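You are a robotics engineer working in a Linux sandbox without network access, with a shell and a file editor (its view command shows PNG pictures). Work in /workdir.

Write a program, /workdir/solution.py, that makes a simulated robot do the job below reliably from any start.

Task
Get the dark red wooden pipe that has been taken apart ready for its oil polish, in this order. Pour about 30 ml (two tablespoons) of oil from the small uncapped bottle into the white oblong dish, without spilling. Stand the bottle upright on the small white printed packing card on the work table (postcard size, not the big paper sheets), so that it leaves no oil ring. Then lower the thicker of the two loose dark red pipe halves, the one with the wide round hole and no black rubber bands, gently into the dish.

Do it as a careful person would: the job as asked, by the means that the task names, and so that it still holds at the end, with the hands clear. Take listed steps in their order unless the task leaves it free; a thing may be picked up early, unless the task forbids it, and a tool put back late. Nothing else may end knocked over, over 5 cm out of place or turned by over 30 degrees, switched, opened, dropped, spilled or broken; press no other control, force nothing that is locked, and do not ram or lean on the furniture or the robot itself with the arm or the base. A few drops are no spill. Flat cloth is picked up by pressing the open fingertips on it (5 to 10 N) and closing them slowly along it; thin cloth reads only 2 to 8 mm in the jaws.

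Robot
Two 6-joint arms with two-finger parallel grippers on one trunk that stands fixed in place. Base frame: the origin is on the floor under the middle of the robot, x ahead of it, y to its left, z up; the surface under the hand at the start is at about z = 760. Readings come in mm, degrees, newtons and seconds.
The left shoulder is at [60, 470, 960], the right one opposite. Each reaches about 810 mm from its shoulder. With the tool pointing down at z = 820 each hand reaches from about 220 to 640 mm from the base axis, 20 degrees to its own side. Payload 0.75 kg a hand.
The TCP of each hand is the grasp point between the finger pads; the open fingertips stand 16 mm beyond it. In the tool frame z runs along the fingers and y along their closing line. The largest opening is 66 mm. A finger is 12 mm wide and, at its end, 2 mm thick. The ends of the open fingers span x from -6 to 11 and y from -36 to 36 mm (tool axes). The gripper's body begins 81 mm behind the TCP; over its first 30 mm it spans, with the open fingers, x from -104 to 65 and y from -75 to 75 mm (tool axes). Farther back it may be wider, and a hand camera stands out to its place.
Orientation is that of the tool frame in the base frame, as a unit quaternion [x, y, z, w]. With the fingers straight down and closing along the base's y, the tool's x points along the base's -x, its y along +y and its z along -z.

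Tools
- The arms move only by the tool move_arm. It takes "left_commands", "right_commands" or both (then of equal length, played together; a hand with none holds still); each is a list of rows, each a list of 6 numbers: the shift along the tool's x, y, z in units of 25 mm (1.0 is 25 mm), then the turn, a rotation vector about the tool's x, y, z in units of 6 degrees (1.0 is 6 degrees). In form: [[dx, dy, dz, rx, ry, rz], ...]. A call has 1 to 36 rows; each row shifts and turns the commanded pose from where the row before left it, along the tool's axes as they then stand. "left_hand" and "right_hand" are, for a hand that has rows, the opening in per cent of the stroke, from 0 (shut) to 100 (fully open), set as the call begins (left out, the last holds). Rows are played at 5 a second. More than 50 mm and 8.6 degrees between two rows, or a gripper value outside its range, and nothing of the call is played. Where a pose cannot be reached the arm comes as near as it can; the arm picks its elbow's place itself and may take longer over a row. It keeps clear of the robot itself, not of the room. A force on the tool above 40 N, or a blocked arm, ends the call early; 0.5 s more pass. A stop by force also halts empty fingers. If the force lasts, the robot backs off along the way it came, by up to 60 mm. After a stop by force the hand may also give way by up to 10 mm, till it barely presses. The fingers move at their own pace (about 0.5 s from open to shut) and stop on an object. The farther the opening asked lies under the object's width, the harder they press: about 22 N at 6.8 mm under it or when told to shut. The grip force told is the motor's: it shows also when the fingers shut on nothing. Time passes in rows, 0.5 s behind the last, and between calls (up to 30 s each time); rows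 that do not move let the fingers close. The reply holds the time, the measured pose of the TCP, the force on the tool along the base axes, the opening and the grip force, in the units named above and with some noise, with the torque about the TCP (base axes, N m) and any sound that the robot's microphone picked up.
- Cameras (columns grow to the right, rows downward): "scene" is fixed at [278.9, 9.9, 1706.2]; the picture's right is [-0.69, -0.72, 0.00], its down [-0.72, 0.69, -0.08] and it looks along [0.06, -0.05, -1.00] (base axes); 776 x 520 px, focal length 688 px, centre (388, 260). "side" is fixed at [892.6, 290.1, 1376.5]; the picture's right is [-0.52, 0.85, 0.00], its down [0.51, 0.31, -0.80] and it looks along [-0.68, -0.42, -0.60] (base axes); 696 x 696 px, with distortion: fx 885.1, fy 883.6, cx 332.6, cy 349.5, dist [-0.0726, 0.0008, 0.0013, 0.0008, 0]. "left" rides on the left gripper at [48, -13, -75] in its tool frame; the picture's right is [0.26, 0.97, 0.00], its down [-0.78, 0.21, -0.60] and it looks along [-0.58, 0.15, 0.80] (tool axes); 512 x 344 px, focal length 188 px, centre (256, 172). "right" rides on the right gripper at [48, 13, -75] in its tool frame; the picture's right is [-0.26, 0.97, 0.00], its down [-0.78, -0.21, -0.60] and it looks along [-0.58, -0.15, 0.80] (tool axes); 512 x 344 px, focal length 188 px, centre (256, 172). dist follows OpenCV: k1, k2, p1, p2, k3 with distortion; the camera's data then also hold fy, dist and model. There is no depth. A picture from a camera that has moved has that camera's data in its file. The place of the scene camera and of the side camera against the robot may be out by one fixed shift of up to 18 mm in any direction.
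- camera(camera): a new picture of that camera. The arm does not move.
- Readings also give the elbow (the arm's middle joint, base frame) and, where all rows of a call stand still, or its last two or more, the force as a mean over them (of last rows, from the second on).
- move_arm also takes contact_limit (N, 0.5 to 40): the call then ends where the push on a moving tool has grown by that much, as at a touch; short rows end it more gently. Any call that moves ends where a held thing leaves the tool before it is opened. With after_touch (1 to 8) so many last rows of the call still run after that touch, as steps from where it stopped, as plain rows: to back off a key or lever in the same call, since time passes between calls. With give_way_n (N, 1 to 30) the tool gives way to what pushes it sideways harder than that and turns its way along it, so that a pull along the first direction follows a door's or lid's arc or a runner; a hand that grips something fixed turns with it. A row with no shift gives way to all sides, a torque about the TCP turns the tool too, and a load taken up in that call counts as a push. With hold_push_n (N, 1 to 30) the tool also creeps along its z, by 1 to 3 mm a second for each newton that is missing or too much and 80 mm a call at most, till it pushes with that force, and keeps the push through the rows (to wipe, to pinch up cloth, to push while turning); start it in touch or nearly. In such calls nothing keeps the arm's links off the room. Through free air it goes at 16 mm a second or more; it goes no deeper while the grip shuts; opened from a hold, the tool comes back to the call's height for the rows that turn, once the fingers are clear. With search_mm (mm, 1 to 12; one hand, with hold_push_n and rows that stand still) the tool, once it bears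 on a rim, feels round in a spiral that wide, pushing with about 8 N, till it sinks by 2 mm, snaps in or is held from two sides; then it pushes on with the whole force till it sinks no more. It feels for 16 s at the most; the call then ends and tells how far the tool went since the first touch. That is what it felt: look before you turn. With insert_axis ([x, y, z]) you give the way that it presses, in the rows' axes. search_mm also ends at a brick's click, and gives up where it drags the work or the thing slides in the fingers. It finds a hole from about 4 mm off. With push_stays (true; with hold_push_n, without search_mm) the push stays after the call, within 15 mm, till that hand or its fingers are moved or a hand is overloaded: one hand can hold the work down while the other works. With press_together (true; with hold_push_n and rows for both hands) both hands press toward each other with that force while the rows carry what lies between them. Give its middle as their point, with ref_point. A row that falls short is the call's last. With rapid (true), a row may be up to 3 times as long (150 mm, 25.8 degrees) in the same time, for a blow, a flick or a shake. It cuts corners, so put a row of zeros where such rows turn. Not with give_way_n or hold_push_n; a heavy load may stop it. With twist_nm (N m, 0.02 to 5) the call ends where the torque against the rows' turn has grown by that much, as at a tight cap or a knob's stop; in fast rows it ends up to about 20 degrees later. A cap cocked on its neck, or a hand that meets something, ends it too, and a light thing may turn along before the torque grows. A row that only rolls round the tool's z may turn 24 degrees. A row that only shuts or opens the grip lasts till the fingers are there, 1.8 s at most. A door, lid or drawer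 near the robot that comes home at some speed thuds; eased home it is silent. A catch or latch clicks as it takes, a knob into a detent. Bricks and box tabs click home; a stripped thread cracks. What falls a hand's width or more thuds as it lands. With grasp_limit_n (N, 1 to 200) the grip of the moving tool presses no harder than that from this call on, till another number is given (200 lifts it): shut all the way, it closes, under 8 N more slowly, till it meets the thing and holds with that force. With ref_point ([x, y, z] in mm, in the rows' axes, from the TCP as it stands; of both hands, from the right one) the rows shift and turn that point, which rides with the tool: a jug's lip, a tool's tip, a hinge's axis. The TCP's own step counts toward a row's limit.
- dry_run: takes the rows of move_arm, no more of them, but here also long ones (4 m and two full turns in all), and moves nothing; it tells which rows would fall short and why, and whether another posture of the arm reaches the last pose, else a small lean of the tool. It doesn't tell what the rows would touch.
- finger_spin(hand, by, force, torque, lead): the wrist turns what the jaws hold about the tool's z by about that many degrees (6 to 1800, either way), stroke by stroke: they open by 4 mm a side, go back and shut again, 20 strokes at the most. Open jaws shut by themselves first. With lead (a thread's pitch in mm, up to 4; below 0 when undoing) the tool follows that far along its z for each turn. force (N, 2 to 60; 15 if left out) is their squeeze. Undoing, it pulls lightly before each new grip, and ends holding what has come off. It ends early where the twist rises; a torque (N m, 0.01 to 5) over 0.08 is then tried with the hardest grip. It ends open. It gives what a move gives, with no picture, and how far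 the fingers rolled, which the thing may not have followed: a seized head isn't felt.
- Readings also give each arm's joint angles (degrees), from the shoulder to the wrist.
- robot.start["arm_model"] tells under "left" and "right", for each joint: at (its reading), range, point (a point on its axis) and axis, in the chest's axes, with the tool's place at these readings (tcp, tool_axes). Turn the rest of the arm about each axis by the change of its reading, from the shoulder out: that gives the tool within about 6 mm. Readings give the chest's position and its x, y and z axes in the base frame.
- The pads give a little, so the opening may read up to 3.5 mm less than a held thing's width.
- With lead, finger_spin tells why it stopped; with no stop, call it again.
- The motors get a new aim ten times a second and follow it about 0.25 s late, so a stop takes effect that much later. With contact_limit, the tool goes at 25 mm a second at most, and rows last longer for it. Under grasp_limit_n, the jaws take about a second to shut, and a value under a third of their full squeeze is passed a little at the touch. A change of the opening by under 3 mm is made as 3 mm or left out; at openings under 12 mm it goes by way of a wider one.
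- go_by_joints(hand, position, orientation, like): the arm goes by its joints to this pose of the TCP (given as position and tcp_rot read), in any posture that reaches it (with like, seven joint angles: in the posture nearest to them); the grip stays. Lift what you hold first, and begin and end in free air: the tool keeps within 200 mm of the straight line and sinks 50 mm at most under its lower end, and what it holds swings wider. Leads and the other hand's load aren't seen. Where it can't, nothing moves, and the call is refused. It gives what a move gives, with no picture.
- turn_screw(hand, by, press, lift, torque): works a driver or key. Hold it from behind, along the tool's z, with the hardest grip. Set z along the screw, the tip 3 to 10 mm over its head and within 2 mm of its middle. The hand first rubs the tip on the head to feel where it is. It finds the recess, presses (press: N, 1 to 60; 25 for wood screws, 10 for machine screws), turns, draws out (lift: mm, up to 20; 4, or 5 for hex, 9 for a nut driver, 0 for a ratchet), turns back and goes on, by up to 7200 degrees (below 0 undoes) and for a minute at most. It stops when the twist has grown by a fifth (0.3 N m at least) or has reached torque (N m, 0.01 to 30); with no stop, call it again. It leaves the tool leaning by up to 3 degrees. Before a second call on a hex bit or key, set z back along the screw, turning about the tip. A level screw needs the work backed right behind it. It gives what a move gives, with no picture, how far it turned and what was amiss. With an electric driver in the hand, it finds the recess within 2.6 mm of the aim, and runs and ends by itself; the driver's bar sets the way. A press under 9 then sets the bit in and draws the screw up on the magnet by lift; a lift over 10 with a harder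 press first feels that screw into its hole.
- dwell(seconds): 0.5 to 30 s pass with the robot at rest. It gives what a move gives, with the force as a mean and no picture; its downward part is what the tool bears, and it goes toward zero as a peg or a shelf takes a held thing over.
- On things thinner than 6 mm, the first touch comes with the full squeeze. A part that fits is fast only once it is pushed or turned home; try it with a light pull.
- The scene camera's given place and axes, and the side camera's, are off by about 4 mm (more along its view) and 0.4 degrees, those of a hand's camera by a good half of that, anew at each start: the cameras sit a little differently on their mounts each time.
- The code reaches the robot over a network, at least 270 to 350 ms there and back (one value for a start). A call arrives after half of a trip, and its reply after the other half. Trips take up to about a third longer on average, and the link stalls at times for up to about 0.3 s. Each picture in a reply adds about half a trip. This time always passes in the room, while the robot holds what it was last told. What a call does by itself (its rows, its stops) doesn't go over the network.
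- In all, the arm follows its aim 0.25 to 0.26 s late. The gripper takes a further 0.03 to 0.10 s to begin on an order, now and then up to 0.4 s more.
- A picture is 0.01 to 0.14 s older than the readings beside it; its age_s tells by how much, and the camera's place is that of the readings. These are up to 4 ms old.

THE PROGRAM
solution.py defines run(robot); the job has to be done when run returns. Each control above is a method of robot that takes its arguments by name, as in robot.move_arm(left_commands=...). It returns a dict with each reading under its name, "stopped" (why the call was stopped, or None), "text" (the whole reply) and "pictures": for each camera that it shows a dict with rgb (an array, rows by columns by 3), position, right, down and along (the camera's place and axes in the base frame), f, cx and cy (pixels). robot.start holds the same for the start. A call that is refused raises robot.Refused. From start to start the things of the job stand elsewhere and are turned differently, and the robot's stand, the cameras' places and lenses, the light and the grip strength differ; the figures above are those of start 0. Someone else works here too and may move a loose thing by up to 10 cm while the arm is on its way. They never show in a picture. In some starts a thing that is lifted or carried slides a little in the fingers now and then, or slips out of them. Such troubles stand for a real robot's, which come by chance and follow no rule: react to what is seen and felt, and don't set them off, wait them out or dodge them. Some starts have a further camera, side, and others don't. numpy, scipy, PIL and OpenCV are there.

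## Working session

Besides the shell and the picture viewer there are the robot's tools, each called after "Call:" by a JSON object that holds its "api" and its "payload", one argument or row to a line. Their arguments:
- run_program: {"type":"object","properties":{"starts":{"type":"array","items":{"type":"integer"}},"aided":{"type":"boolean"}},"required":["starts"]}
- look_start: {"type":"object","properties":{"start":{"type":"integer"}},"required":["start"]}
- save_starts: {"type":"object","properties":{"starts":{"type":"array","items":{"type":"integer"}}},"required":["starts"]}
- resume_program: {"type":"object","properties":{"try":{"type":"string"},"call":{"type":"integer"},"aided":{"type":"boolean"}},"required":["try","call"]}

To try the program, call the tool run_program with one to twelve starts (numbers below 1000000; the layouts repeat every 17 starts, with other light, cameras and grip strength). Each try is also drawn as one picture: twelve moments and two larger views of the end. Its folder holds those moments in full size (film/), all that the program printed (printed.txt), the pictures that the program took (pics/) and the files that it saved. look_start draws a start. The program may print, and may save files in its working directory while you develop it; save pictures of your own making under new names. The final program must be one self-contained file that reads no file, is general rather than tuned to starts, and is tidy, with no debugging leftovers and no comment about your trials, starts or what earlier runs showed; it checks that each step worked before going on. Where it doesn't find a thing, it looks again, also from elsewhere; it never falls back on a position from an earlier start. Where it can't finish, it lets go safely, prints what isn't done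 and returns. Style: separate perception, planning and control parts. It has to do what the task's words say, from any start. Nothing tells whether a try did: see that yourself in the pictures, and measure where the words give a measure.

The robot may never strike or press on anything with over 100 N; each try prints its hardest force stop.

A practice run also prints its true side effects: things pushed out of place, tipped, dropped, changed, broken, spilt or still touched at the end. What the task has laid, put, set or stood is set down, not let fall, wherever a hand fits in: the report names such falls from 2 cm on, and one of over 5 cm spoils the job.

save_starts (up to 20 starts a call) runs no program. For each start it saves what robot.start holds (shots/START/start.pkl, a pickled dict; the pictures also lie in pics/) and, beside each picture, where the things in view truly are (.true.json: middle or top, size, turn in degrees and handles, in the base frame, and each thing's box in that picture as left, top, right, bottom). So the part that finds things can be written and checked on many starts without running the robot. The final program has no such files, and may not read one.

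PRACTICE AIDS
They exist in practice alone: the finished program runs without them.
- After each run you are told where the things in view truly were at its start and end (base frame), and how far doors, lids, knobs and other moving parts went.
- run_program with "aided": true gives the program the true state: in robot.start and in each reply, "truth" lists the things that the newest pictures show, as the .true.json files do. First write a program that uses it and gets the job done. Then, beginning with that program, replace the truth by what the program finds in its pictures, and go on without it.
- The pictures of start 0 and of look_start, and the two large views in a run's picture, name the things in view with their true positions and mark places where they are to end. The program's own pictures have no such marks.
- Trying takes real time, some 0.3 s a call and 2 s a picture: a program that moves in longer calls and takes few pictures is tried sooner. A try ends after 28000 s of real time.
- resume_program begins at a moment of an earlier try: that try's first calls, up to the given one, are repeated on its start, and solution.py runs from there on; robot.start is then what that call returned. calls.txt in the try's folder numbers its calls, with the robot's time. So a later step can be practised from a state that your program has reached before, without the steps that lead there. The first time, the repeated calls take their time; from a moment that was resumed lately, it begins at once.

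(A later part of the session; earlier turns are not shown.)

```bash
cd /workdir; cat src/a_base.py; sed -n 1,330p src/b_perception.py
```

```text
"""Oil a wooden pipe: pour 30 ml into the dish, stand the bottle on the card, lay the pipe bowl in the dish.

The file has three parts. Perception fits the known shapes of the things to the pictures, and with
them the errors of the arms' joint readings. Planning picks grips, spots and paths that keep clear
of everything. Control moves the arms, and checks each step before it goes on.
Lengths are in mm, angles in radians, places in the robot's base frame.
"""
import itertools
from collections import namedtuple
from functools import lru_cache

import cv2
import numpy as np
from scipy import ndimage
from scipy.spatial import cKDTree
from scipy.spatial.transform import Rotation

DEG = np.pi / 180
UP = np.array([0.0, 0.0, 1.0])
HANDS = ("left", "right")
OTHER = dict(zip(HANDS, HANDS[::-1]))

OIL_WANTED = 30.0          # ml
OIL_PER_TILT = 4.8 / DEG   # ml that rise above the lip of the nearly level bottle as it tilts on
PUDDLE_DEPTH = 2.5         # the depth to which the oil spreads on a flat floor
TABLE_Z = 760.0
FULL_OPENING = 66.0

DISH_HALF = (112.0, 55.0)
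DISH_RIM_HALF = (110.2, 52.4)
DISH_FLOOR_HALF = (100.0, 43.0)
DISH_FLOOR_Z, DISH_RIM_Z, DISH_CONTENTS_Z = 4.0, 16.0, 28.0
CARD_HALF, CARD_Z = (63.5, 38.0), 1.8
BOTTLE_RADIUS, BOTTLE_HEIGHT, SHOULDER_Z = 23.0, 123.0, 90.0
WALL_RADIUS, OIL_RADIUS, OIL_BOTTOM_Z = 22.3, 20.8, 3.0
RING_RADIUS, RING_THICKNESS, RING_Z = 11.6, 3.2, 108.0
BOWL_HALF = (22.2, 12.7)   # a wedge, tall at its -x end, where the hole is
BOWL_TALL, BOWL_LOW = 34.7, 22.6
BOWL_PINS = (-14.0, 20.0)  # how far its brass pins reach to either side
HOLE_X, HOLE_RADIUS = -7.6, 7.3


class Failure(Exception):
    """A step that cannot be done."""


class Setback(Failure):
    """A step that did not work, and may be tried again."""


def unit(v):
    v = np.asarray(v, float)
    return v / np.maximum(np.linalg.norm(v, axis=-1, keepdims=True), 1e-12)


def turn(rotvec):
    return cv2.Rodrigues(np.asarray(rotvec, float))[0]


def yawed(angle):
    return turn(UP * angle)


def rotvec(matrix):
    return Rotation.from_matrix(matrix).as_rotvec()


def bearing(v):
    return np.arctan2(v[1], v[0])


class Pose(namedtuple("Pose", "p R")):
    """A place and an orientation; the columns of R are the frame's axes."""

    def apply(self, points):
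        return np.asarray(points, float) @ self.R.T + self.p

    def inverse(self):
        return Pose(-self.R.T @ self.p, self.R.T)

    def __matmul__(self, other):
        return Pose(self.apply(other.p), self.R @ other.R)

    def shifted(self, by):
        return Pose(self.p + by, self.R)

    def to(self, goal):
        """The shift and the rotation vector that lead to the goal."""
        return np.concatenate([goal.p - self.p, rotvec(goal.R @ self.R.T)])


def small_move(six):
    return Pose(np.asarray(six[:3], float), turn(six[3:]))


def read_pose(reading, hand):
    return Pose(np.array(reading[hand + "_position"], float),
                Rotation.from_quat(reading[hand + "_tcp_rot"]).as_matrix())


def slab(*sections):
    """The corners of a convex body, from its cross-sections (z, least x, most x, least y, most y)."""
    return np.array([[x, y, z] for z, x0, x1, y0, y1 in sections for x in (x0, x1) for y in (y0, y1)], float)


def block(xs, ys, zs):
    return slab((zs[0], *xs, *ys), (zs[1], *xs, *ys))


PLATFORM = block((-300, 187), (-700, 700), (780, 852))
PALM = [block((-30, 28), (-75, 75), (-135, -81)), block((-125, -30), (-26, 26), (-155, -92)),
        block((28, 65), (-25, 25), (-97, -73)), block((-35, 35), (-35, 35), (-220, -135))]


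def fingers(opening):
    y = opening / 2
    tip, middle, root = (17, -7, 10, y, y + 4), (-35, -20, 20, y, y + 22), (-81, -32, 32, y, y + 34)
    return [body * [1, side, 1] for body in (slab(tip, middle), slab(middle, root)) for side in (-1, 1)]


class Chain:
    """The kinematics of one arm: waist, shoulder, elbow, forearm roll, wrist pitch and wrist roll."""

    FOREARM_ROLL = 3
    LEVER = np.array([1.0, 1.0, 1.0, 120.0, 120.0, 120.0])

    def __init__(self, start, hand):
        model = start["arm_model"][hand]
        chest = Pose(np.array(start["chest position"], float), np.array(start["chest axes"], float).T)
        limits = np.radians(model["range"])
        self.hand = hand
        self.moving = np.flatnonzero(limits[:, 1] > limits[:, 0])
        self.limits = limits[self.moving] + [5 * DEG, -5 * DEG]
        self.zero = np.radians(model["at"])[self.moving]
        self.points = chest.apply(np.array(model["point"])[self.moving])
        self.axes = unit(np.array(model["axis"])[self.moving] @ chest.R.T)
        self.tool = Pose(chest.apply(model["tcp"]),
                         Rotation.from_matrix(chest.R @ np.array(model["tool_axes"]).T).as_matrix())
        self.shoulder = self.points[1]

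    def read(self, reading):
        return np.radians(reading[self.hand + "_joint angles"])[self.moving]

    def links(self, q):
        """The tool's pose, and a point and the direction of each joint's axis."""
        pose, points, axes = Pose(np.zeros(3), np.eye(3)), [], []
        for point, axis, angle in zip(self.points, self.axes, q - self.zero):
            points.append(pose.apply(point))
            axes.append(pose.R @ axis)
            step = turn(axis * angle)
            pose = pose @ Pose(point - step @ point, step)
        return pose @ self.tool, np.array(points), np.array(axes)

    def pose(self, q):
        return self.links(q)[0]

    def limbs(self, q):
        """The upper arm and the forearm as convex bodies."""
        _, points, axes = self.links(q)
        frames = [(points[1], points[2], 55), (points[2], points[4], 40)]
        return [Pose(a, np.column_stack([axes[2], np.cross(unit(b - a), axes[2]), unit(b - a)])).apply(
            block((-half, half), (-half, half), (-25, np.linalg.norm(b - a) + 25))) for a, b, half in frames]

    def step(self, q, error, roll_damping):
        """The change of the joints that makes good a small error of the tool's pose."""
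        pose, points, axes = self.links(q)
        slopes = np.vstack([np.cross(axes, pose.p - points).T, axes.T]) * self.LEVER[:, None]
        damping = np.full(6, 4.0)
        damping[self.FOREARM_ROLL] = roll_damping
        return np.linalg.solve(slopes.T @ slopes + np.diag(damping ** 2), slopes.T @ (error * self.LEVER))

    def solve(self, goal):
        """The joints that reach the goal, without rolling the forearm if that will do; None if out of reach."""
        swing = bearing(goal.apply(-100 * UP) - self.shoulder) - bearing(self.points[4] - self.shoulder)
        q = np.array([self.zero[0] + swing * np.sign(self.axes[0, 2]), 25 * DEG, 100 * DEG, 0, 0, 0])
        for roll_damping in (1e6, 4.0):
            for _ in range(20):
                error = self.pose(q).to(goal)
                step = self.step(q, error, roll_damping)
                if np.abs(step).max() < 2e-4:
                    break
                q = np.clip(q + step * min(1, 0.7 / np.abs(step).max()), *self.limits.T)
            if np.linalg.norm(error[:3]) < 0.6 and np.linalg.norm(error[3:]) < 1.5 * DEG:
                return q
        return None


# ======================================================================================
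# Perception
# ======================================================================================

# An edge is seen in a colour channel, as a step down towards its outer side or as a line of some
# width; "full" is the contrast that counts as certain, "slack" how far the edge may lie from its
# place in the shape. Each part of a shape is checked by itself.
Look = namedtuple("Look", "channel sign width full slack")
Edge = namedtuple("Edge", "points along outward look part")

RIM_LINE = Look("light", 1, 2.4, 0.03, 0.9)
CARD_STEP = Look("light", 1, 0, 0.02, 0.7)
WOOD_STEP = Look("green", -1, 0, 0.25, 0.7)
RING_LINE = Look("red", -1, RING_THICKNESS, 0.25, 0.7)
RING_STEP = Look("red", -1, 0, 0.35, 0.7)
OIL_STEP = Look("yellowness", 1, 0, 0.25, 1.0)
WALL_STEP = Look("blue", -1, 0, 0.3, 1.4)


def straight_edge(a, b, outward, look, part, spacing):
    count = max(2, int(np.linalg.norm(b - a) / spacing))
    points = a + np.outer((np.arange(count) + 0.5) / count, b - a)
    return Edge(points, np.tile(unit(b - a), (count, 1)), np.tile(unit(outward), (count, 1)), look, part)


def round_edge(centre, radius, angles, look, part):
    outward = np.column_stack([np.cos(angles), np.sin(angles), 0 * angles])
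    return Edge(centre + radius * outward, np.cross(UP, outward), outward, look, part)


def rectangle_edges(eye, half, corner, z, look):
    """The sides of a flat thing, unless the eye looks at it too flatly."""
    edges = []
    for k in range(4 if unit(eye)[2] > 0.35 else 0):
        out, run = half[k % 2], half[1 - k % 2] - corner
        side = Pose(UP * z, yawed(k * np.pi / 2))
        edges.append(straight_edge(*side.apply([[out, -run, 0], [out, run, 0]]), side.R[:, 0], look, k, 5))
    return edges


def dish_edges(eye):
    edges = rectangle_edges(eye, DISH_RIM_HALF, 13, DISH_RIM_Z, RIM_LINE)
    for edge in edges:
        bulge = 1.2 * (1 - np.linspace(-1, 1, len(edge.points)) ** 2)
        edge.points[:] += bulge[:, None] * edge.outward
    return edges


def card_edges(eye):
    return rectangle_edges(eye, CARD_HALF, 1, CARD_Z, CARD_STEP)


def bowl_top(x):
    return (BOWL_TALL + BOWL_LOW) / 2 - (BOWL_TALL - BOWL_LOW) * x / (2 * BOWL_HALF[0])


BOWL_CORNERS = np.array([[sx * BOWL_HALF[0], sy * BOWL_HALF[1], top * bowl_top(sx * BOWL_HALF[0])]
                         for sx in (-1, 1) for sy in (-1, 1) for top in (0, 1)])
BOWL_FACES = [(0, 1, 3, 2), (4, 6, 7, 5), (0, 4, 5, 1), (2, 3, 7, 6), (0, 2, 6, 4), (1, 5, 7, 3)]
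BOWL_NORMALS = [unit(np.cross(BOWL_CORNERS[b] - BOWL_CORNERS[a], BOWL_CORNERS[c] - BOWL_CORNERS[b]))
                for a, b, c, _ in BOWL_FACES]


def bowl_edges(eye):
    """The wedge's outline as seen from the eye, and the rim of its hole."""
    facing = [normal @ unit(eye - BOWL_CORNERS[face[0]]) for face, normal in zip(BOWL_FACES, BOWL_NORMALS)]
    edges = []
    for i, j in itertools.combinations(range(6), 2):
        ends = sorted(set(BOWL_FACES[i]) & set(BOWL_FACES[j]))
        if len(ends) == 2 and facing[i] * facing[j] < 0:
            edges.append(straight_edge(*BOWL_CORNERS[ends], BOWL_NORMALS[i] + BOWL_NORMALS[j], WOOD_STEP, "outline", 3))
    if facing[-1] > 0.4:
        hole = round_edge([HOLE_X, 0, 0], HOLE_RADIUS, np.arange(14) * np.pi / 7, WOOD_STEP, "hole")
        hole.points[:, 2] = bowl_top(hole.points[:, 0])
        edges.append(hole)
    return edges


def ring_edge(eye):
    """The black ring on the bottle's neck: a line from afar, its outline from near by or edge on."""
    ring = round_edge(UP * RING_Z, RING_RADIUS, np.arange(28) * np.pi / 14, RING_LINE, "ring")
    offset = eye - UP * RING_Z
    if np.linalg.norm(offset) > 220 and abs(unit(offset)[2]) > 0.27:
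        return ring
    sight = unit(eye - ring.points)
    outward = np.copysign(1, offset[2]) * unit(np.cross(ring.along, sight))
    return Edge(ring.points + RING_THICKNESS / 2 * outward, np.cross(sight, outward), outward, RING_STEP, "ring")


def bottle_edges(eye):
    """The ring and, from the side, the wall and the oil's foot."""
    edges, distance = [ring_edge(eye)], np.hypot(*eye[:2])
    if distance > max(1.5 * BOTTLE_RADIUS, 0.8 * eye[2]):
        half = np.arccos(WALL_RADIUS / distance)
        foot = round_edge(UP * OIL_BOTTOM_Z, OIL_RADIUS, bearing(eye) + np.linspace(-0.8, 0.8, 12) * half, OIL_STEP, "foot")
        edges.append(foot._replace(outward=unit(foot.outward - UP)))
        for angle in (bearing(eye) - half, bearing(eye) + half):
            out = yawed(angle)[:, 0]
            edges.append(straight_edge(WALL_RADIUS * out + 6 * UP, WALL_RADIUS * out + 58 * UP, out, WALL_STEP, "wall", 4))
    return edges


BOTTLE_CORNERS = np.vstack([round_edge(UP * z, radius, np.arange(12) * np.pi / 6, None, None).points for radius, z in (
    (BOTTLE_RADIUS, 0), (BOTTLE_RADIUS, SHOULDER_Z / 2), (BOTTLE_RADIUS, SHOULDER_Z), (RING_RADIUS, BOTTLE_HEIGHT))])
DISH_BLOCK = block((-DISH_HALF[0], DISH_HALF[0]), (-DISH_HALF[1], DISH_HALF[1]), (0, DISH_CONTENTS_Z))
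SHAPES = {"bottle": bottle_edges, "bowl": bowl_edges, "dish": dish_edges, "card": card_edges}
HULLS = {"bowl": BOWL_CORNERS, "bottle": BOTTLE_CORNERS}
TELLING = {"bowl": "outline", "bottle": "ring"}     # the part that shows how a held thing lies in the hand
CONVINCING = {"bottle": 0.4, "bowl": 0.5, "dish": 0.72, "card": 0.88}     # share of a newly found thing's edges
FLAT = ("dish", "card")    # their far edges fade when seen at a slant


class Picture:
    """One picture with its lens, the camera's place as told, and its white-balanced colour channels."""

    def __init__(self, camera, data):
        self.camera = camera
        self.told = Pose(np.array(data["position"], float), Rotation.from_matrix(
            np.column_stack([data["right"], data["down"], data["along"]])).as_matrix())
        self.focal = np.array([data["f"], data.get("fy", data["f"])], float)
        self.centre = np.array([data["cx"], data["cy"]], float) - 0.5
        self.distortion = data.get("dist")
        rgb = data["rgb"].astype(np.float32)
        grey = rgb.mean(2)
        pale = grey >= np.percentile(grey, 60)
        cast = np.median((rgb[pale] + 1) / (grey[pale, None] + 1), axis=0)
        red, green, blue = np.moveaxis(np.log(rgb / cast + 12), 2, 0)
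        self.shape = grey.shape
        self.channels = {"light": np.log(grey + 12), "red": red, "green": green, "blue": blue,
                         "redness": red - green, "yellowness": (red + green) / 2 - blue, "peak": rgb.max(2)}

    def project(self, eye, points):
        local = (np.asarray(points, float) - eye.p) @ eye.R
        x, y = np.moveaxis(local[..., :2] / np.maximum(local[..., 2:], 1e-2), -1, 0)
        if self.distortion is not None:
            k1, k2, p1, p2, k3 = self.distortion
            rr = np.minimum(x * x + y * y, 3.0)
            gain = 1 + rr * (k1 + rr * (k2 + rr * k3))
            x, y = (x * gain + 2 * p1 * x * y + p2 * (rr + 2 * x * x),
                    y * gain + p1 * (rr + 2 * y * y) + 2 * p2 * x * y)
        return np.stack([x, y], -1) * self.focal + self.centre

    def sample(self, image, pixels):
        """The values of a channel (or any image of this size) at the pixels; NaN outside."""
        image = self.channels[image] if isinstance(image, str) else image
        grid = np.clip(pixels, -1e4, 1e4).reshape(len(pixels), -1, 2).astype(np.float32)
        values = cv2.remap(image, grid, None, cv2.INTER_LINEAR, borderMode=cv2.BORDER_CONSTANT, borderValue=np.nan)
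        return values.reshape(pixels.shape[:-1])

    def shadow(self, eye, bodies):
        """The mask of the pixels that these convex bodies cover."""
        mask = np.zeros(self.shape, np.uint8)
        for corners in bodies:
            ahead = corners[(corners - eye.p) @ eye.R[:, 2] > 3]
            if len(ahead) > 2:
                hull = cv2.convexHull(np.clip(self.project(eye, ahead), -5000, 5000).astype(np.int32))
                cv2.fillConvexPoly(mask, hull, 1)
        return cv2.dilate(mask, np.ones((7, 7), np.uint8)).astype(np.float32)

    def edge_peaks(self, eye, edge, reach):
        """Looks across an edge: each point's normal and slack in pixels, and the peaks' strengths and places."""
        pixels = self.project(eye, edge.points)
        along = unit(self.project(eye, edge.points + edge.along) - pixels)
        normals = along[:, ::-1] * [1, -1]
        across = ((self.project(eye, edge.points + edge.outward) - pixels) * normals).sum(1)
        normals = normals * np.where(across < 0, -1, 1)[:, None]
        scale = self.focal[0] / np.maximum((edge.points - eye.p) @ eye.R[:, 2], 20)
        offsets = np.arange(-2 * reach - 20, 2 * reach + 21) / 2
        grid = (pixels[:, None, None] + offsets[:, None, None] * normals[:, None, None]
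                + np.array([-1.0, 0.0, 1.0])[:, None] * along[:, None, None])
        profile = edge.look.sign * self.sample(edge.look.channel, grid).mean(2)
        if edge.look.width:
            smooth = ndimage.gaussian_filter1d(profile, 1.2, axis=1, truncate=2.5)
            width = edge.look.width * (scale if edge.look is RING_LINE else np.abs(across))
            gap = np.clip(np.round(2 * width), 3, 16).astype(int)[:, None]
            index = np.arange(len(offsets))
            rises = [smooth - np.take_along_axis(smooth, np.clip(index + way * gap, 0, index[-1]), 1) for way in (-1, 1)]
            least = np.minimum(*rises)
            response = 0.7 * least + 0.15 * (rises[0] + rises[1]) * (least > 0)
        else:
            response = -4 * ndimage.gaussian_filter1d(profile, 1.8, axis=1, order=1, truncate=3)
        response = np.nan_to_num(response)
        before, here, after = response[:, 19:-21], response[:, 20:-20], response[:, 21:-19]
        strength = np.clip(1.2 * here / edge.look.full - 0.2, 0, 1) * (here >= before) * (here > after)
        fine = np.clip(0.5 * (before - after) / np.minimum(before - 2 * here + after, -1e-9), -1, 1)
        return normals, np.maximum(1, edge.look.slack * scale), strength, offsets[20:-20] + fine / 2


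# Finding a thing anywhere on the table. Each finder gives candidates (score, x, y, yaw), the best first.

Sighting = namedtuple("Sighting", "score x y yaw")
PLAN_STEP, PLAN_MIDDLE, PLAN_REACH = 2.0, np.array([450.0, 0.0, 0.0]), 440
PLAN_TICKS = np.arange(-PLAN_REACH, PLAN_REACH + 1, PLAN_STEP)
PLAN = np.stack(np.broadcast_arrays(PLAN_TICKS[None], PLAN_TICKS[:, None], 0.0), -1)
WORK_AREA = (np.abs(PLAN[..., 0]) < 230) & (np.abs(PLAN[..., 1]) < 370)


def plan_view(picture, eye, channel, z):
    """The table from above, as far as it lies at this height."""
    return picture.sample(channel, picture.project(eye, PLAN + PLAN_MIDDLE + UP * z))


def moved(image, x, y):
    """The image whose value at each place is the given one's at an offset in mm from there."""
    return np.roll(image, (-round(y / PLAN_STEP), -round(x / PLAN_STEP)), (0, 1))


def strip_mean(image, length, width, full):
    values = np.clip(np.nan_to_num(image) / full, -1, 1)
    return cv2.blur(values, (round(length / PLAN_STEP) | 1, round(width / PLAN_STEP) | 1))


def dish_score(light):
    """How well a bright rim shows on all sides of each place."""
    def ridge(dx, dy, leeway):
        a, b = (np.nan_to_num(light - moved(light, way * dx, way * dy)) for way in (-1, 1))
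        height = np.clip(np.minimum(a, b) + 0.15 * (a + b), 0, 0.06) * (np.minimum(a, b) > 0)
        return cv2.dilate(cv2.blur(height, (1 + 2 * dy, 1 + 2 * dx)), np.ones(leeway))

    ends, sides = strip_mean(ridge(4, 0, (1, 5)), 1, 64, 0.04), strip_mean(ridge(0, 4, (3, 1)), 80, 1, 0.04)
    x, y = DISH_RIM_HALF
    return sum(moved(ends, a * x, 0) + moved(sides, 48, a * (y + 1)) + moved(sides, -48, a * (y + 1)) for a in (-1, 1)) / 6


def card_score(light):
    """How well four edges of a paler card show round each place, with a line of print along one of them."""
    x, y = CARD_HALF
    ends = strip_mean(moved(light, -2, 0) - moved(light, 2, 0), 1, 68, CARD_STEP.full)
    sides = strip_mean(moved(light, 0, -2) - moved(light, 0, 2), 116, 1, CARD_STEP.full)
    edges = [a * moved(ends, a * x, 0) for a in (-1, 1)] + [a * moved(sides, 0, a * y) for a in (-1, 1)]
    ink = strip_mean(np.maximum(np.minimum(moved(light, 0, 8), moved(light, 0, -8)) - light, 0), 24, 5, 0.15)
    line = np.minimum(ink, np.minimum(moved(ink, 24, 0), moved(ink, -24, 0)))
    first, second = moved(line, 0, 27), moved(line, 0, -27)
    clutter = strip_mean(np.abs(moved(light, 4, 4) - moved(light, -4, -4)), 90, 24, 0.4)
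    return (np.mean(edges, 0) + np.min(edges, 0) + 2 * np.abs(first - second)) / 4 - clutter


def find_rectangle(picture, eye, z, others, score, least):
    light = np.where(picture.shadow(eye, others) > 0, np.nan, picture.channels["light"])
    light = cv2.GaussianBlur(plan_view(picture, eye, light, z), (3, 3), 0.5)
    middle, found = (len(light) - 1) / 2, []
    for degrees in np.arange(0, 180, 2.5):
        warp = cv2.getRotationMatrix2D((middle, middle), degrees, 1)
        scores = score(cv2.warpAffine(light, warp, light.shape, borderValue=np.nan))
        scores *= cv2.warpAffine(WORK_AREA.astype(np.uint8), warp, light.shape)
        best = np.unravel_index(scores.argmax(), scores.shape)
        found.append(Sighting(scores[best], *(yawed(degrees * DEG) @ PLAN[best] + PLAN_MIDDLE)[:2], degrees * DEG))
    return [sighting for sighting in sorted(found, reverse=True) if sighting.score > least]


def edge_contrast(picture, eye, edge, spots):
    """For the edge laid at each of the spots, how clearly its points show."""
    def at(offset):
        pixels = picture.project(eye, spots[:, None] + edge.points + offset * edge.outward)
        return edge.look.sign * picture.sample(edge.look.channel, pixels)

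    contrast = at(0) - np.maximum(at(-3.5), at(3.5)) if edge.look.width else at(-1.8) - at(1.8)
    return np.clip(np.nan_to_num(contrast) / (1.5 * edge.look.full), 0, 1)


def find_by_edges(picture, eye, table, name, likely, yaws, parts, least):
    """Tries the shape's parts at every place whose colour makes it likely."""
    labels, count = ndimage.label(likely & WORK_AREA)
    found = []
    for label in range(1, count + 1):
        spots, tries = PLAN[labels == label][:30000] + PLAN_MIDDLE + UP * table, []
        for yaw in yaws:
            frame, shown = Pose(spots.mean(0), yawed(yaw)), {part: [] for part in parts}
            for edge in SHAPES[name](frame.inverse().apply(eye.p)):
                if edge.part in parts:
                    turned = edge._replace(points=edge.points @ frame.R.T, outward=edge.outward @ frame.R.T)
                    shown[edge.part].append(edge_contrast(picture, eye, turned, spots))
            if all(shown.values()):
                scores = np.prod([np.hstack(values).mean(1) for values in shown.values()], 0) ** (1 / len(parts))
                tries.append(Sighting(scores.max(), *spots[scores.argmax(), :2], yaw))
        found += [max(tries)] if tries and max(tries).score > least else []
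    return sorted(found, reverse=True)


def find(name, picture, eye, table, others):
    """The sightings of the named thing; the others are convex bodies that are known to be something else."""
    if name == "dish":
        return find_rectangle(picture, eye, table + DISH_RIM_Z, others, dish_score, 0.58)
    if name == "card":
        return find_rectangle(picture, eye, table + CARD_Z, others, card_score, 0.48)
    redness, yellowness = (plan_view(picture, eye, channel, table + 28) for channel in ("redness", "yellowness"))
    if name == "bowl":
        wood = ((redness > 0.2) & (redness > 0.6 * yellowness)).astype(np.float32)
        likely = cv2.blur(wood, (13, 13)) > 0.5
        return find_by_edges(picture, eye, table, name, likely, np.arange(36) * 10 * DEG, ("outline", "hole"), 0.65)
    amber = ((yellowness > 0.45) & (redness < 0.6 * yellowness)).astype(np.float32)
    return find_by_edges(picture, eye, table, name, cv2.blur(amber, (25, 25)) > 0.03, [0.0], ("ring",), 0.5)


def best_shift(strength, slopes, reach):
    """The whitened change of state that puts the most edge points on peaks, by an annealed random search."""
    random = np.random.default_rng(0)
    left, sizes, right = np.linalg.svd(slopes, full_matrices=False)
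    spreads = sizes / np.sqrt(len(slopes))
    keep = spreads > 0.1
    if not keep.any():
        return np.zeros(slopes.shape[1])
    basis, spreads = (left * sizes)[:, keep], spreads[keep]
    tolerance = max(2.0, 0.5 * spreads[0])
    tries = np.vstack([0 * spreads, 1.2 * random.standard_normal((6000, keep.sum()))])
    for _ in range(7):
        steps = np.arange(-int(2 * tolerance), int(2 * tolerance) + 1) / (2 * tolerance)
        reward = ndimage.grey_dilation(strength, structure=-steps[None] ** 2, mode="constant")
        reward = np.pad(reward, ((0, 0), (1, 1))).astype(np.float32)
        index = np.clip(np.rint(2 * (tries @ basis.T + reach)).astype(int) + 1, 0, reward.shape[1] - 1)
        scores = reward[np.arange(len(slopes)), index].sum(1) - 0.5 * (tries ** 2).sum(1)
        best = tries[np.argsort(-scores)[:100]]
        tolerance = max(1.5, 0.65 * tolerance)
        jitter = random.standard_normal((2500, keep.sum())) * np.minimum(0.5, 0.5 * tolerance / spreads)
        tries = np.vstack([best, np.repeat(best, 25, axis=0) + jitter])
    return best[0] @ right[keep]


def verdict(name, hits):
    """True: the thing is where it is thought to be. False: it is not. None: too little of it is in view."""
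    shares = {part: np.mean(values) for part, values in hits.items() if len(values) >= 8}
    if name in FLAT:
        ways = [[shares[part] for part in shares if part % 2 == way] for way in (0, 1)]
        if all(way and max(way) > 0.5 for way in ways):
            return True
        missed = sum(len(hits[part]) for part in shares if shares[part] < 0.3)
        return False if missed >= 22 and any(way and max(way) < 0.3 for way in ways) else None
    if sum(len(hits[part]) for part in shares) < 14:
```

```bash
cd /workdir; sed -n 330,700p src/b_perception.py; cat dev/tail.py; cat dev/t8.py; cat dev/ed.py
```

```text
    if sum(len(hits[part]) for part in shares) < 14:
        return None
    return bool(max(shares.values()) > 0.55)


class World:
    """A Kalman filter over the things' places and the errors of the joints' readings and of the cameras."""

    JOINT_ERRORS = np.array([0.9, 1.4, 2.0, 2.8, 2.8, 2.4]) * DEG
    JOINT_PLAY = np.array([0.25, 0.15, 0.25, 0.7, 0.35, 0.7]) * DEG
    SLIDE = np.array([6.0, 1.0, 6.0, 2 * DEG, 7 * DEG, 2 * DEG])

    def __init__(self, start, chains):
        self.chains = chains
        spreads = {"table": [2.0], "scene": [10.0] * 3 + [0.4 * DEG] * 3}
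        for hand in HANDS:
            spreads[hand] = self.JOINT_ERRORS
            spreads[hand + " play"] = self.JOINT_PLAY
            spreads[hand + " mount"] = [2.0, 2.0, 3.5] + [0.25 * DEG] * 3
        for name in SHAPES:
            spreads[name] = [1.0] * 3
            spreads[name + " in hand"] = [1.0] * 6
        ends = np.cumsum([len(s) for s in spreads.values()])
        self.slot = {key: np.arange(end - len(s), end) for (key, s), end in zip(spreads.items(), ends)}
        self.x = np.zeros(ends[-1])
        self.cov = np.diag(np.concatenate(list(spreads.values())) ** 2)
        self.floors = {}           # of each thing that is known to stand somewhere, its height over the table
        self.held = {}             # of each thing in a hand, that hand and the thing's pose in it when taken
        self.reading = start
        self.mounts = {hand: read_pose(start, hand).inverse() @ Picture(hand, start["pictures"][hand]).told
                       for hand in HANDS}
        for hand in HANDS:
            slopes = self._slopes(lambda x: self.tool(hand, x).p, self.x, [hand])
            self.cov = np.linalg.inv(np.linalg.inv(self.cov) + slopes.T @ slopes / 7.0 ** 2)

    @property
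    def table(self):
        return TABLE_Z + self.x[self.slot["table"]][0]

    def knows(self, name):
        return name in self.floors or name in self.held

    def load(self, hand):
        return next((name for name, (holder, _) in self.held.items() if holder == hand), None)

    def opening(self, hand):
        return self.reading[hand + "_grip_width"]

    def joint_errors(self, hand, x=None):
        x = self.x if x is None else x
        return x[self.slot[hand]] + x[self.slot[hand + " play"]]

    def joints(self, hand):
        return self.chains[hand].read(self.reading) + self.joint_errors(hand)

    def tool(self, hand, x=None, read=None):
        """Where the tool, or a pose that is read as riding on it, truly is."""
        chain = self.chains[hand]
        q = chain.read(self.reading)
        correction = chain.pose(q + self.joint_errors(hand, x)) @ chain.pose(q).inverse()
        return correction @ (read or read_pose(self.reading, hand))

    def eye(self, picture, x=None):
        """Where the camera truly was."""
        x, camera = self.x if x is None else x, picture.camera
        if camera not in HANDS:
            return picture.told @ small_move(x[self.slot[camera]])
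        return self.tool(camera, x, picture.told) @ small_move(x[self.slot[camera + " mount"]])

    def in_hand(self, name, x=None):
        hand, taken = self.held[name]
        slide = (self.x if x is None else x)[self.slot[name + " in hand"]]
        return small_move(slide) @ taken

    def pose(self, name, x=None):
        x = self.x if x is None else x
        if name in self.held:
            return self.tool(self.held[name][0], x) @ self.in_hand(name, x)
        px, py, yaw = x[self.slot[name]]
        return Pose(np.array([px, py, TABLE_Z + x[self.slot["table"]][0] + self.floors[name]]), yawed(yaw))

    def within(self, name, base, half):
        """Whether a thing's middle lies in the rectangle of this half size round the middle of another."""
        return (np.abs(self.pose(base).inverse().apply(self.pose(name).p)[:2]) < half).all()

    def _reset(self, key, values, spreads):
        slot = self.slot[key]
        self.x[slot] = values
        self.cov[slot, :] = self.cov[:, slot] = 0
        self._loosen(key, spreads)

    def _loosen(self, key, spreads):
        self.cov[self.slot[key], self.slot[key]] += np.square(spreads)

    def stir(self, hand, kept):
        """After a move, only a share of what was known about the joints' play still holds."""
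        slot = self.slot[hand + " play"]
        self.x[slot] *= kept
        self.cov[slot, :] *= kept
        self.cov[:, slot] *= kept
        self._loosen(hand + " play", np.sqrt(1 - kept ** 2) * self.JOINT_PLAY)
        self._loosen(hand, 0.02 * self.JOINT_ERRORS)

    def forget(self, name):
        self.held.pop(name, None)
        self.floors.pop(name, None)

    def place(self, name, x, y, yaw, floor, spread):
        self.forget(name)
        self.floors[name] = floor
        self._reset(name, [x, y, yaw], [spread, spread, 6 * DEG])

    def take(self, name, hand):
        taken = self.tool(hand).inverse() @ self.pose(name)
        self.forget(name)
        self.held[name] = (hand, taken)
        self._reset(name + " in hand", 0, [1.5, 2.5, 1.5, DEG, DEG, 2 * DEG])

    def release(self, name, floor):
        pose = self.pose(name)
        self.place(name, *pose.p[:2], bearing(pose.R[:, 0]), floor, 4.0)

    def _slopes(self, function, x, keys):
        value = function(x)
        slopes = np.zeros((len(value), len(x)))
        for i in np.concatenate([self.slot[key] for key in keys]):
            step = np.zeros(len(x))
            step[i] = 1e-4
            slopes[:, i] = (function(x + step) - value) / 1e-4
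        return slopes

    def bodies(self, hand, q):
        """The arm at these joints, with its load, as convex bodies."""
        tool = self.chains[hand].pose(q)
        load = [self.in_hand(name).apply(HULLS[name]) for name in [self.load(hand)] if name]
        return [tool.apply(body) for body in fingers(self.opening(hand)) + PALM + load] + self.chains[hand].limbs(q)

    def screens(self, camera, name, x=None):
        """The convex bodies that may hide the named thing from the camera."""
        bodies = [PLATFORM] if camera not in HANDS else []
        for hand in HANDS:
            own = hand == camera
            tool = self.tool(hand, x)
            bodies += [tool.apply(body) for body in fingers(self.opening(hand)) + ([] if own else PALM)]
            bodies += [] if own else self.chains[hand].limbs(self.joints(hand))
        if name != "bottle":
            bodies += [self.pose(other, x).apply(HULLS[other]) for other in HULLS if other != name and self.knows(other)]
        return bodies

    def _survey(self, picture, names, x, reach, root):
        """The visible edge points of the things at state x, the peaks near them, and their slopes."""
        eye, found = self.eye(picture, x), []
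        for name in names:
            pose, hidden = self.pose(name, x), picture.shadow(eye, self.screens(picture.camera, name, x))
            for edge in SHAPES[name](pose.inverse().apply(eye.p)):
                visible = picture.sample(hidden, picture.project(eye, pose.apply(edge.points))) < 0.5
                if visible.any():
                    found.append((name, edge._replace(points=edge.points[visible], along=edge.along[visible],
                                                      outward=edge.outward[visible])))
        if not found:
            return None

        def pixels_at(state):
            poses, camera = {name: self.pose(name, state) for name in names}, self.eye(picture, state)
            return picture.project(camera, np.vstack([poses[name].apply(edge.points) for name, edge in found])).ravel()

        owners = {"table", picture.camera, *names, *(self.held[name][0] for name in names if name in self.held)}
        keys = [key for key in self.slot if key.split()[0] in owners]
        slopes = (self._slopes(pixels_at, x, keys) @ root).reshape(-1, 2, len(x))
        if reach is None:
            reach = int(np.clip(3 * np.percentile(np.linalg.norm(slopes, axis=2), 90), 5, 60))
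        peaks = []
        for name, edge in found:
            pose = self.pose(name, x)
            peaks.append(picture.edge_peaks(eye, edge._replace(
                points=pose.apply(edge.points), along=edge.along @ pose.R.T, outward=edge.outward @ pose.R.T), reach))
        normals, noise, strength, places = (np.concatenate(column) for column in zip(*peaks))
        parts = [(name, edge.part) for name, edge in found for _ in edge.points]
        return np.einsum("ij,ijk->ik", normals, slopes), noise, strength, places, parts, reach

    def _fit(self, picture, names, search):
        """The state that fits the picture best, its covariance, and for each thing the edge points it explains."""
        root = np.linalg.cholesky(self.cov)
        z, hits = np.zeros(len(self.x)), {name: {} for name in names}
        for reach in ([None, 6, 4, 3] if search else [5, 4, 3]):
            survey = self._survey(picture, names, self.x + root @ z, reach, root)
            if survey is None:
                return self.x, self.cov, hits
            slopes, noise, strength, places, parts, used = survey
            if reach is None:
                z = best_shift(strength, slopes, used)
                continue
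            slopes, places = slopes / noise[:, None], places / noise[:, None]
            rows, change = np.arange(len(slopes)), np.zeros(len(z))
            for _ in range(4):
                misses = places - (slopes @ change)[:, None]
                nearest = (strength / (1 + (misses / (0.3 * reach)) ** 2)).argmax(1)
                miss = misses[rows, nearest]
                weights = strength[rows, nearest] / (1 + (miss / (0.4 * reach)) ** 2) ** 2
                information = slopes.T @ (slopes * weights[:, None]) + np.eye(len(z))
                change += np.linalg.solve(information, slopes.T @ (weights * miss) - z - change)
            z = z + change
        for (name, part), hit in zip(parts, (strength[rows, nearest] > 0.25) & (np.abs(miss) < 1.3)):
            hits[name].setdefault(part, []).append(hit)
        cov = root @ np.linalg.inv(information) @ root.T
        return self.x + root @ z, (cov + cov.T) / 2, hits

    def observe(self, picture, names, learn=True):
        """Takes in a picture of the named things, and gives the verdict on each."""
        verdicts = {}
        while names:
            x, cov, hits = self._fit(picture, names, True)
            verdicts.update({name: verdict(name, hits[name]) for name in names})
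            if all(verdicts[name] is not False for name in names):
                if learn and any(verdicts[name] for name in names):
                    self.x, self.cov = x, cov
                break
            names = [name for name in names if verdicts[name] is not False]
        for name in set(verdicts) & set(FLAT):
            if unit(self.eye(picture).p - self.pose(name).p)[2] < 0.65:
                verdicts[name] = verdicts[name] or None
        return verdicts

    def follow(self, picture, name):
        """Looks for a held thing where it was in the hand, then where it may have slid to."""
        key, x, cov, fits = name + " in hand", self.x, self.cov, []
        down = -self.in_hand(name).R[:, 2]
        for looseness, drop in ((0, 0), (1, 0), (1, 14), (1, 28), (2, 7)):
            self.x, self.cov = x.copy(), cov.copy()
            self.x[self.slot[key][:3]] += drop * down
            self._loosen(key, looseness * self.SLIDE)
            state, spread, hits = self._fit(picture, [name], True)
            points = hits[name].get(TELLING[name], [])
            share = sum(points) / max(len(points), 14)
            fits.append((share - 0.1 * looseness, share, state, spread))
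            if share > 0.8:
                break
        _, share, state, spread = max(fits, key=lambda fit: fit[0])
        self.x, self.cov = (state, spread) if share > 0.6 else (x, cov)
        return share > 0.6

    def slid(self, name):
        """How far a held thing has moved in the fingers, with its turn counted at a lever of 40 mm."""
        slide = self.x[self.slot[name + " in hand"]]
        return np.linalg.norm(slide[:3]) + 40 * np.linalg.norm(slide[3:])

    def discover(self, picture, name, yaw_near=None):
        """Searches the whole picture for a thing, and places it if its edges fit."""
        others = self.screens(picture.camera, name) + [self.pose("dish").apply(DISH_BLOCK) for _ in {"dish"} & set(self.floors)]
        fits = []
        for sighting in find(name, picture, self.eye(picture), self.table, others)[:3]:
            flip = name == "dish" and yaw_near is not None and np.cos(sighting.yaw - yaw_near) < 0
            self.place(name, sighting.x, sighting.y, sighting.yaw + np.pi * flip, 0.0, 40.0)
            x, cov, hits = self._fit(picture, [name], name in FLAT)
            share = verdict(name, hits[name]) and np.mean(np.concatenate(list(hits[name].values())))
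            if share and share > CONVINCING[name]:
                fits.append((sighting.score + share, x, cov))
        if fits:
            _, self.x, self.cov = max(fits, key=lambda fit: fit[0])
        else:
            self.forget(name)
        return bool(fits)


class DishFloor:
    """The dish's floor as a grid in the dish's frame: what lies on it, and how far the oil has spread."""

    STEP, PAD = 2.0, 30.0
    WET_TINT = 0.07
    TAKEN_SHARE = 0.35     # of the floor that things hide from above, the part that oil can reach

    def __init__(self, world, picture):
        self.world = world
        xs, ys = (np.arange(-half - self.PAD + 1, half + self.PAD, self.STEP) for half in DISH_FLOOR_HALF)
        self.cells = np.stack(np.broadcast_arrays(xs[None], ys[:, None], DISH_FLOOR_Z), -1)
        self.floor = (np.abs(self.cells[..., :2]) < DISH_FLOOR_HALF).all(-1)
        pixels = picture.project(world.eye(picture), world.pose("dish").apply(self.cells))
        light, redness, yellowness = (np.nan_to_num(values - np.nanmedian(values[self.floor]), nan=-1) for values in (
            picture.sample(channel, pixels) for channel in ("light", "redness", "yellowness")))
        odd = (np.hypot(redness, yellowness) > 0.16) | (light < -0.6)
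        self.taken = ndimage.binary_dilation(ndimage.binary_opening(odd, np.ones((3, 3))))
        self.room = ndimage.distance_transform_edt(self.floor & ~self.taken) * self.STEP
        self.dry = {}

    def lookup(self, grid, points):
        index = np.rint((points[..., :2] - self.cells[0, 0, :2]) / self.STEP).astype(int)
        return grid[np.clip(index[..., 1], 0, grid.shape[0] - 1), np.clip(index[..., 0], 0, grid.shape[1] - 1)]

    def in_view(self, picture, eye, screens):
        """The cells of the bare floor that the eye sees past the screens, the rim and the things in the dish."""
        dish = self.world.pose("dish")
        rays = dish.inverse().apply(eye.p) - self.cells
        rays /= rays[..., 2:]
        seen = self.floor & (np.abs(self.cells + (DISH_RIM_Z - DISH_FLOOR_Z) * rays)[..., :2] < DISH_RIM_HALF).all(-1)
        for height in (0, 7, 14, 21):
            seen &= ~self.lookup(self.taken, self.cells + height * rays)
        return seen & (picture.sample(picture.shadow(eye, screens), picture.project(eye, dish.apply(self.cells))) < 0.5)

    def tints(self, picture):
        """How yellow each cell is; NaN where it is hidden, very dark or in a glare."""
        eye = self.world.eye(picture)
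        seen = self.in_view(picture, eye, self.world.screens(picture.camera, "dish"))
        pixels = picture.project(eye, self.world.pose("dish").apply(self.cells))
        light, tint = picture.sample("light", pixels), picture.sample("yellowness", pixels)
        if seen.any():
            seen &= (light > np.percentile(light[seen], 80) - 0.6) & (picture.sample("peak", pixels) < 250)
        return np.where(seen, tint, np.nan)

    def note_dry(self, picture):
        tints = self.tints(picture)
        if np.isfinite(tints).sum() > 200:
            usual = self.dry.get(picture.camera, np.nanmedian(tints))
            self.dry[picture.camera] = usual + cv2.blur(np.nan_to_num(tints - usual), (5, 5))

    def oil(self, pictures, source):
        """The least and the most ml that the pictures allow; where it is hidden, the puddle is taken to be round."""
        votes = np.zeros(self.floor.shape)
        for picture in pictures:
            tints = self.tints(picture) - self.dry.get(picture.camera, np.nan)
            opinion = np.nan_to_num(np.clip((tints - self.WET_TINT) / 0.04, -1, 1))
            votes += np.isfinite(tints) * cv2.blur(opinion, (3, 3))
        order = np.argsort(np.linalg.norm(self.cells[self.floor][:, :2] - source[:2], axis=1))
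        votes, taken = votes[self.floor][order], self.taken[self.floor][order]
        fit = np.cumsum(votes)
        hidden = np.cumsum((votes == 0) * np.where(taken, self.TAKEN_SHARE, 1))
        cells = np.sum(votes > 0) + hidden[np.flatnonzero(fit > fit.max() - 4)[[0, -1]]]
        return cells * self.STEP ** 2 * PUDDLE_DEPTH / 1000


class Stream:
    """How much oil has left the bottle, reckoned from its tilts for each tilt at which the flow may have set in.

    The puddle tells which of these is true, above all while it is small: later it backs up against things.
    """

    ONSETS = np.arange(60, 110, 0.05) * DEG
    LAG = 4.0              # seconds that the oil above the lip takes to run out
    SMALL_PUDDLE = 15.0

    def __init__(self, world, puddle):
        self.world, self.first_puddle = world, puddle
        self.tilt, self.time = 0.0, world.reading["t"]
        self.poured, self.misfit = np.zeros((2, len(self.ONSETS)))

    def _pending(self):
        return np.maximum(0, OIL_PER_TILT * (self.tilt - self.ONSETS) - self.poured)

    def _flow(self, seconds):
        self.poured += self._pending() * (1 - np.exp(-seconds / self.LAG))

    def update(self, least, most):
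        """Takes in the tilt that the bottle has had for the last second, and the puddle's size."""
        self._flow(max(0, self.world.reading["t"] - self.time - 1))
        self.tilt, self.time = np.arccos(self.world.pose("bottle").R[2, 2]), self.world.reading["t"]
        self._flow(1)
        puddle = self.first_puddle + self.poured
        unsure = np.clip(puddle - self.SMALL_PUDDLE, 0, self.poured)
        miss = np.maximum(0, np.maximum(least - puddle - 0.3 * unsure, puddle - 0.6 * unsure - most))
        self.misfit += 3 * np.log1p(miss ** 2)

    def amounts(self):
        """The ml that have run out, and those that stand above the lip."""
        return np.average([self.poured, self._pending()], 1, np.exp(self.misfit.min() - self.misfit))


# ---- dev recorder
import pickle as _pk, time as _tm, traceback as _tb, sys as _sys
_run=run
class _Rec:
    def __init__(s,robot): s.r=robot; s.start=robot.start; s.Refused=robot.Refused; s.log=[]
    def __getattr__(s,n):
        def f(**k):
            r=getattr(s.r,n)(**k); s.log.append((n,k,dict(r))); return r
        return f
def instrument(out):
    np.set_printoptions(precision=1,suppress=True,linewidth=200)
    def wrap(cls,name,fmt):
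        old=getattr(cls,name)
        def new(s,*a,**k):
            t0=_tm.process_time(); r=old(s,*a,**k); txt=fmt(s,r,*a,**k)
            if txt: print(f'{name}: {txt}'+(f' [{_tm.process_time()-t0:.1f}s]' if _tm.process_time()-t0>1.5 else ''),file=out,flush=True)
            return r
        setattr(cls,name,new)
    def err(w,h,T):
        e=w.tool(h).to(T); return f"{h[0]} t={w.reading['t']} p={w.tool(h).p-[0,0,760]} lack={e[:3]} {np.linalg.norm(e[3:])/DEG:.1f}d q={np.degrees(w.joints(h)).round()} F={w.reading[h+'_contact_force']} w={w.opening(h)}"
    wrap(Arms,'follow',lambda s,r,h,way,p:f'{len(way)} '+err(s.world,h,s.chains[h].pose(way[-1])))
    wrap(Arms,'nudge',lambda s,r,h,T,*a:err(s.world,h,T)+(f" tilt={np.degrees(np.arccos(s.world.pose('bottle').R[2,2])):.1f}" if s.world.load(h)=='bottle' else ''))
    wrap(Arms,'grip',lambda s,r,h,o:f"{h} {o} w={s.world.opening(h)} g={s.world.reading[h+'_grip_force']}")
    def obs(s,r,p,names,**k):
        if all(n in s.held for n in names): return ''
        return f"#{getattr(p,'n','')} {p.camera} "+' '.join(n+{True:'+',False:'X',None:'.'}[v]+(str(s.pose(n).p[:2]) if v else '') for n,v in r.items())+(f' off={np.degrees(s.joint_errors(p.camera))}' if p.camera in HANDS else '')+f' z={s.table:.1f}'
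    wrap(World,'observe',obs)
    wrap(World,'follow',lambda s,r,p,n:f"#{getattr(p,'n','')} {n} {r} slide={s.x[s.slot[n+' in hand']][:3]} {np.degrees(s.x[s.slot[n+' in hand']][3:])}")
    wrap(World,'discover',lambda s,r,p,n,*a:f'{n} {p.camera} {r}')
    wrap(DishFloor,'oil',lambda s,r,*a:f'{r} tint='+' '.join(f"{np.nan_to_num(np.nanpercentile(np.append(s.tints(p)-s.dry.get(p.camera,0),0),[10,50,90]))*100}".replace(' ','_') for p in a[0]))
    wrap(Arms,'roll',lambda s,r,h,a:f"t={s.world.reading['t']} {a/DEG:.2f} -> 0 tilt={np.degrees(np.arccos(s.world.pose('bottle').R[2,2])):.1f}")
    wrap(Stream,'amounts',lambda s,r:f'{r}')
    wrap(Planner,'pour',lambda s,r,*a:f'{r.spot} side {r.side} pitch {r.pitch/DEG:.0f} h {r.height}')
    wrap(Planner,'watch',lambda s,r,*a:f'{r and r.p}')
    wrap(Planner,'bottle_grip',lambda s,r:f'{r.hand} pitch {np.degrees(np.arcsin(-r.tool.R[2,2])):.0f} gap {s.approach_gap("bottle",r):.0f}')
    wrap(Planner,'bowl_grip',lambda s,r,f:f'{r.hand} z {r.tool.R[:,2]*10} gap {s.approach_gap("bowl",r):.0f}')
    old=Job.picture
    def picture(s,c):
        p=old(s,c); p.n=len(s.robot.log); return p
    Job.picture=picture
def run(robot):
    r=_Rec(robot); out=open('dbg.txt','w'); instrument(out)
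    try: _run(r)
    except Exception: _tb.print_exc(file=out); print(_tb.format_exc()[-600:])
    finally:
        _pk.dump((dict(robot.start),r.log),open('log.pkl','wb')); out.close()
from lib import *
def setq(w,h,q):
    P=w.chains[h].pose(q); j=np.zeros(7); j[w.chains[h].moving]=np.degrees(q)
    w.reading={**w.reading,h+'_joint angles':j,h+'_position':P.p,h+'_tcp_rot':Rotation.from_matrix(P.R).as_quat()}
def width(w,h,v): w.reading={**w.reading,h+'_grip_width':v}
def wit(w,pl,h,n,lens):
    v=pl.witness(h,n,lens)
    if v is None: return 'NONE '
    before=w.joints(h); way=pl.route(h,pl.reach(h,v)); setq(w,h,way[-1]); eye=v@w.mounts[h]; hid=lens.shadow(eye,w.screens(h,n)); pose=w.pose(n)
    r=[int((lens.sample(hid,lens.project(eye,pose.apply(e.points)))<.5).sum()) for e in SHAPES[n](pose.inverse().apply(eye.p))]
    pl.route(h,before); setq(w,h,before)
    return f'{n} {r} elev {unit(eye.p-pose.p)[2]:.2f} d {np.linalg.norm(eye.p-pose.p):.0f} way {len(way)} '
for s in map(int,sys.argv[1:]):
    d,T=shot(s); w=World(d,{h:Chain(d,h) for h in HANDS}); pl=Planner(w); t0=time.time()
    for n in NAMES: w.place(n,*T[n]['centre'][:2],T[n]['yaw']*DEG,0.,1)
    def go(h,P):
        way=pl.route(h,pl.reach(h,P)); setq(w,h,way[-1]); return len(way)
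    n=[go(h,pl.rest(h)) for h in HANDS]
    d0,T0=shot(3); w0=World(d0,w.chains); w0.place('dish',*T0['dish']['centre'][:2],T0['dish']['yaw']*DEG,0.,12); p0=Picture('scene',d0['pictures']['scene']); w0.observe(p0,['dish'])
    fl=DishFloor(w0,p0); fl.world=w; sc=Picture('scene',d['pictures']['scene'])
    nv=[len(list(pl.views(h,w.pose('dish').p))) for h in HANDS]+[len(list(pl.search_views(h))) for h in HANDS]
    g=pl.bottle_grip(); h=g.hand; tool=w.pose('bottle')@g.tool; gap=pl.approach_gap('bottle',g)
    n+=[go(h,backed_off(tool,100))]; setq(w,h,pl.reach(h,tool)); w.take('bottle',h); width(w,h,43); setq(w,h,pl.reach(h,tool.shifted(50*UP)))
    t1=time.time(); p=pl.pour(fl,sc); t2=time.time(); v=pl.watch('left',fl,p,sc,Picture('left',d['pictures']['left'])); t3=time.time()
    n+=[go('left',v),go(h,pl.pouring(p,0))]; q=pl.reach(h,pl.pouring(p,85*DEG)); setq(w,h,q)
    a=fl.in_view(sc,w.eye(sc),w.screens('scene','dish')); lens=Picture('left',d['pictures']['left']); b=fl.in_view(lens,v@w.mounts['left'],w.screens('left','dish'))
    setq(w,h,pl.reach(h,pl.pouring(p,0)))
    n+=[go(h,pl.bottle_at(w.pose('card').p+50*UP)),go('left',pl.rest('left'))]; wv=wit(w,pl,'left','card',lens); setq(w,h,pl.reach(h,pl.bottle_at(w.pose('card').p))); gc=pl.clearance(h,w.joints(h),ignore=('load',)); w.release('bottle',2); width(w,h,66); setq(w,h,pl.reach(h,pl.rest(h)))
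    t4=time.time(); gb=pl.bowl_grip(fl); pb=pl.bowl_place(gb,fl); hb=gb.hand; setq(w,hb,pl.reach(hb,w.pose('bowl')@gb.tool)); w.take('bowl',hb); width(w,hb,25); setq(w,hb,pl.reach(hb,pl.holding('bowl',w.pose('dish')@pb[1],50))); wv+=wit(w,pl,OTHER[hb],'dish',Picture(OTHER[hb],d['pictures'][OTHER[hb]])); print('   ',wv)
    print(s,nv,n,f'pitch {np.degrees(np.arcsin(-g.tool.R[2,2])):.0f} gap {gap:.0f}/{gc:.0f} pour {p.spot[:2]} {p.side} {p.pitch/DEG:.0f} {p.height} q={np.degrees(q).round()} see {a[fl.floor].mean():.2f} {b[fl.floor].mean():.2f} {(a|b)[fl.floor].mean():.2f} bowl {gb.hand} {gb.tool.R[0,2]:.2f} {pb[0]:.0f} {pb[1].p[:2]} times {t1-t0:.0f} {t2-t1:.0f} {t3-t2:.0f} {time.time()-t4:.0f}',flush=True)
A,B,C,D=['/workdir/src/'+f for f in ('a_base.py','b_perception.py','c_planning.py','d_control.py')]
def sub(path,old,new):
    s=open(path).read(); assert s.count(old)==1,(path,old,s.count(old)); open(path,'w').write(s.replace(old,new))
def between(path,a,b,new):
    s=open(path).read(); assert s.count(a)==1,(a,s.count(a)); i=s.index(a); j=s.index(b,i+1) if b else len(s); open(path,'w').write(s[:i]+new+s[j:])
```

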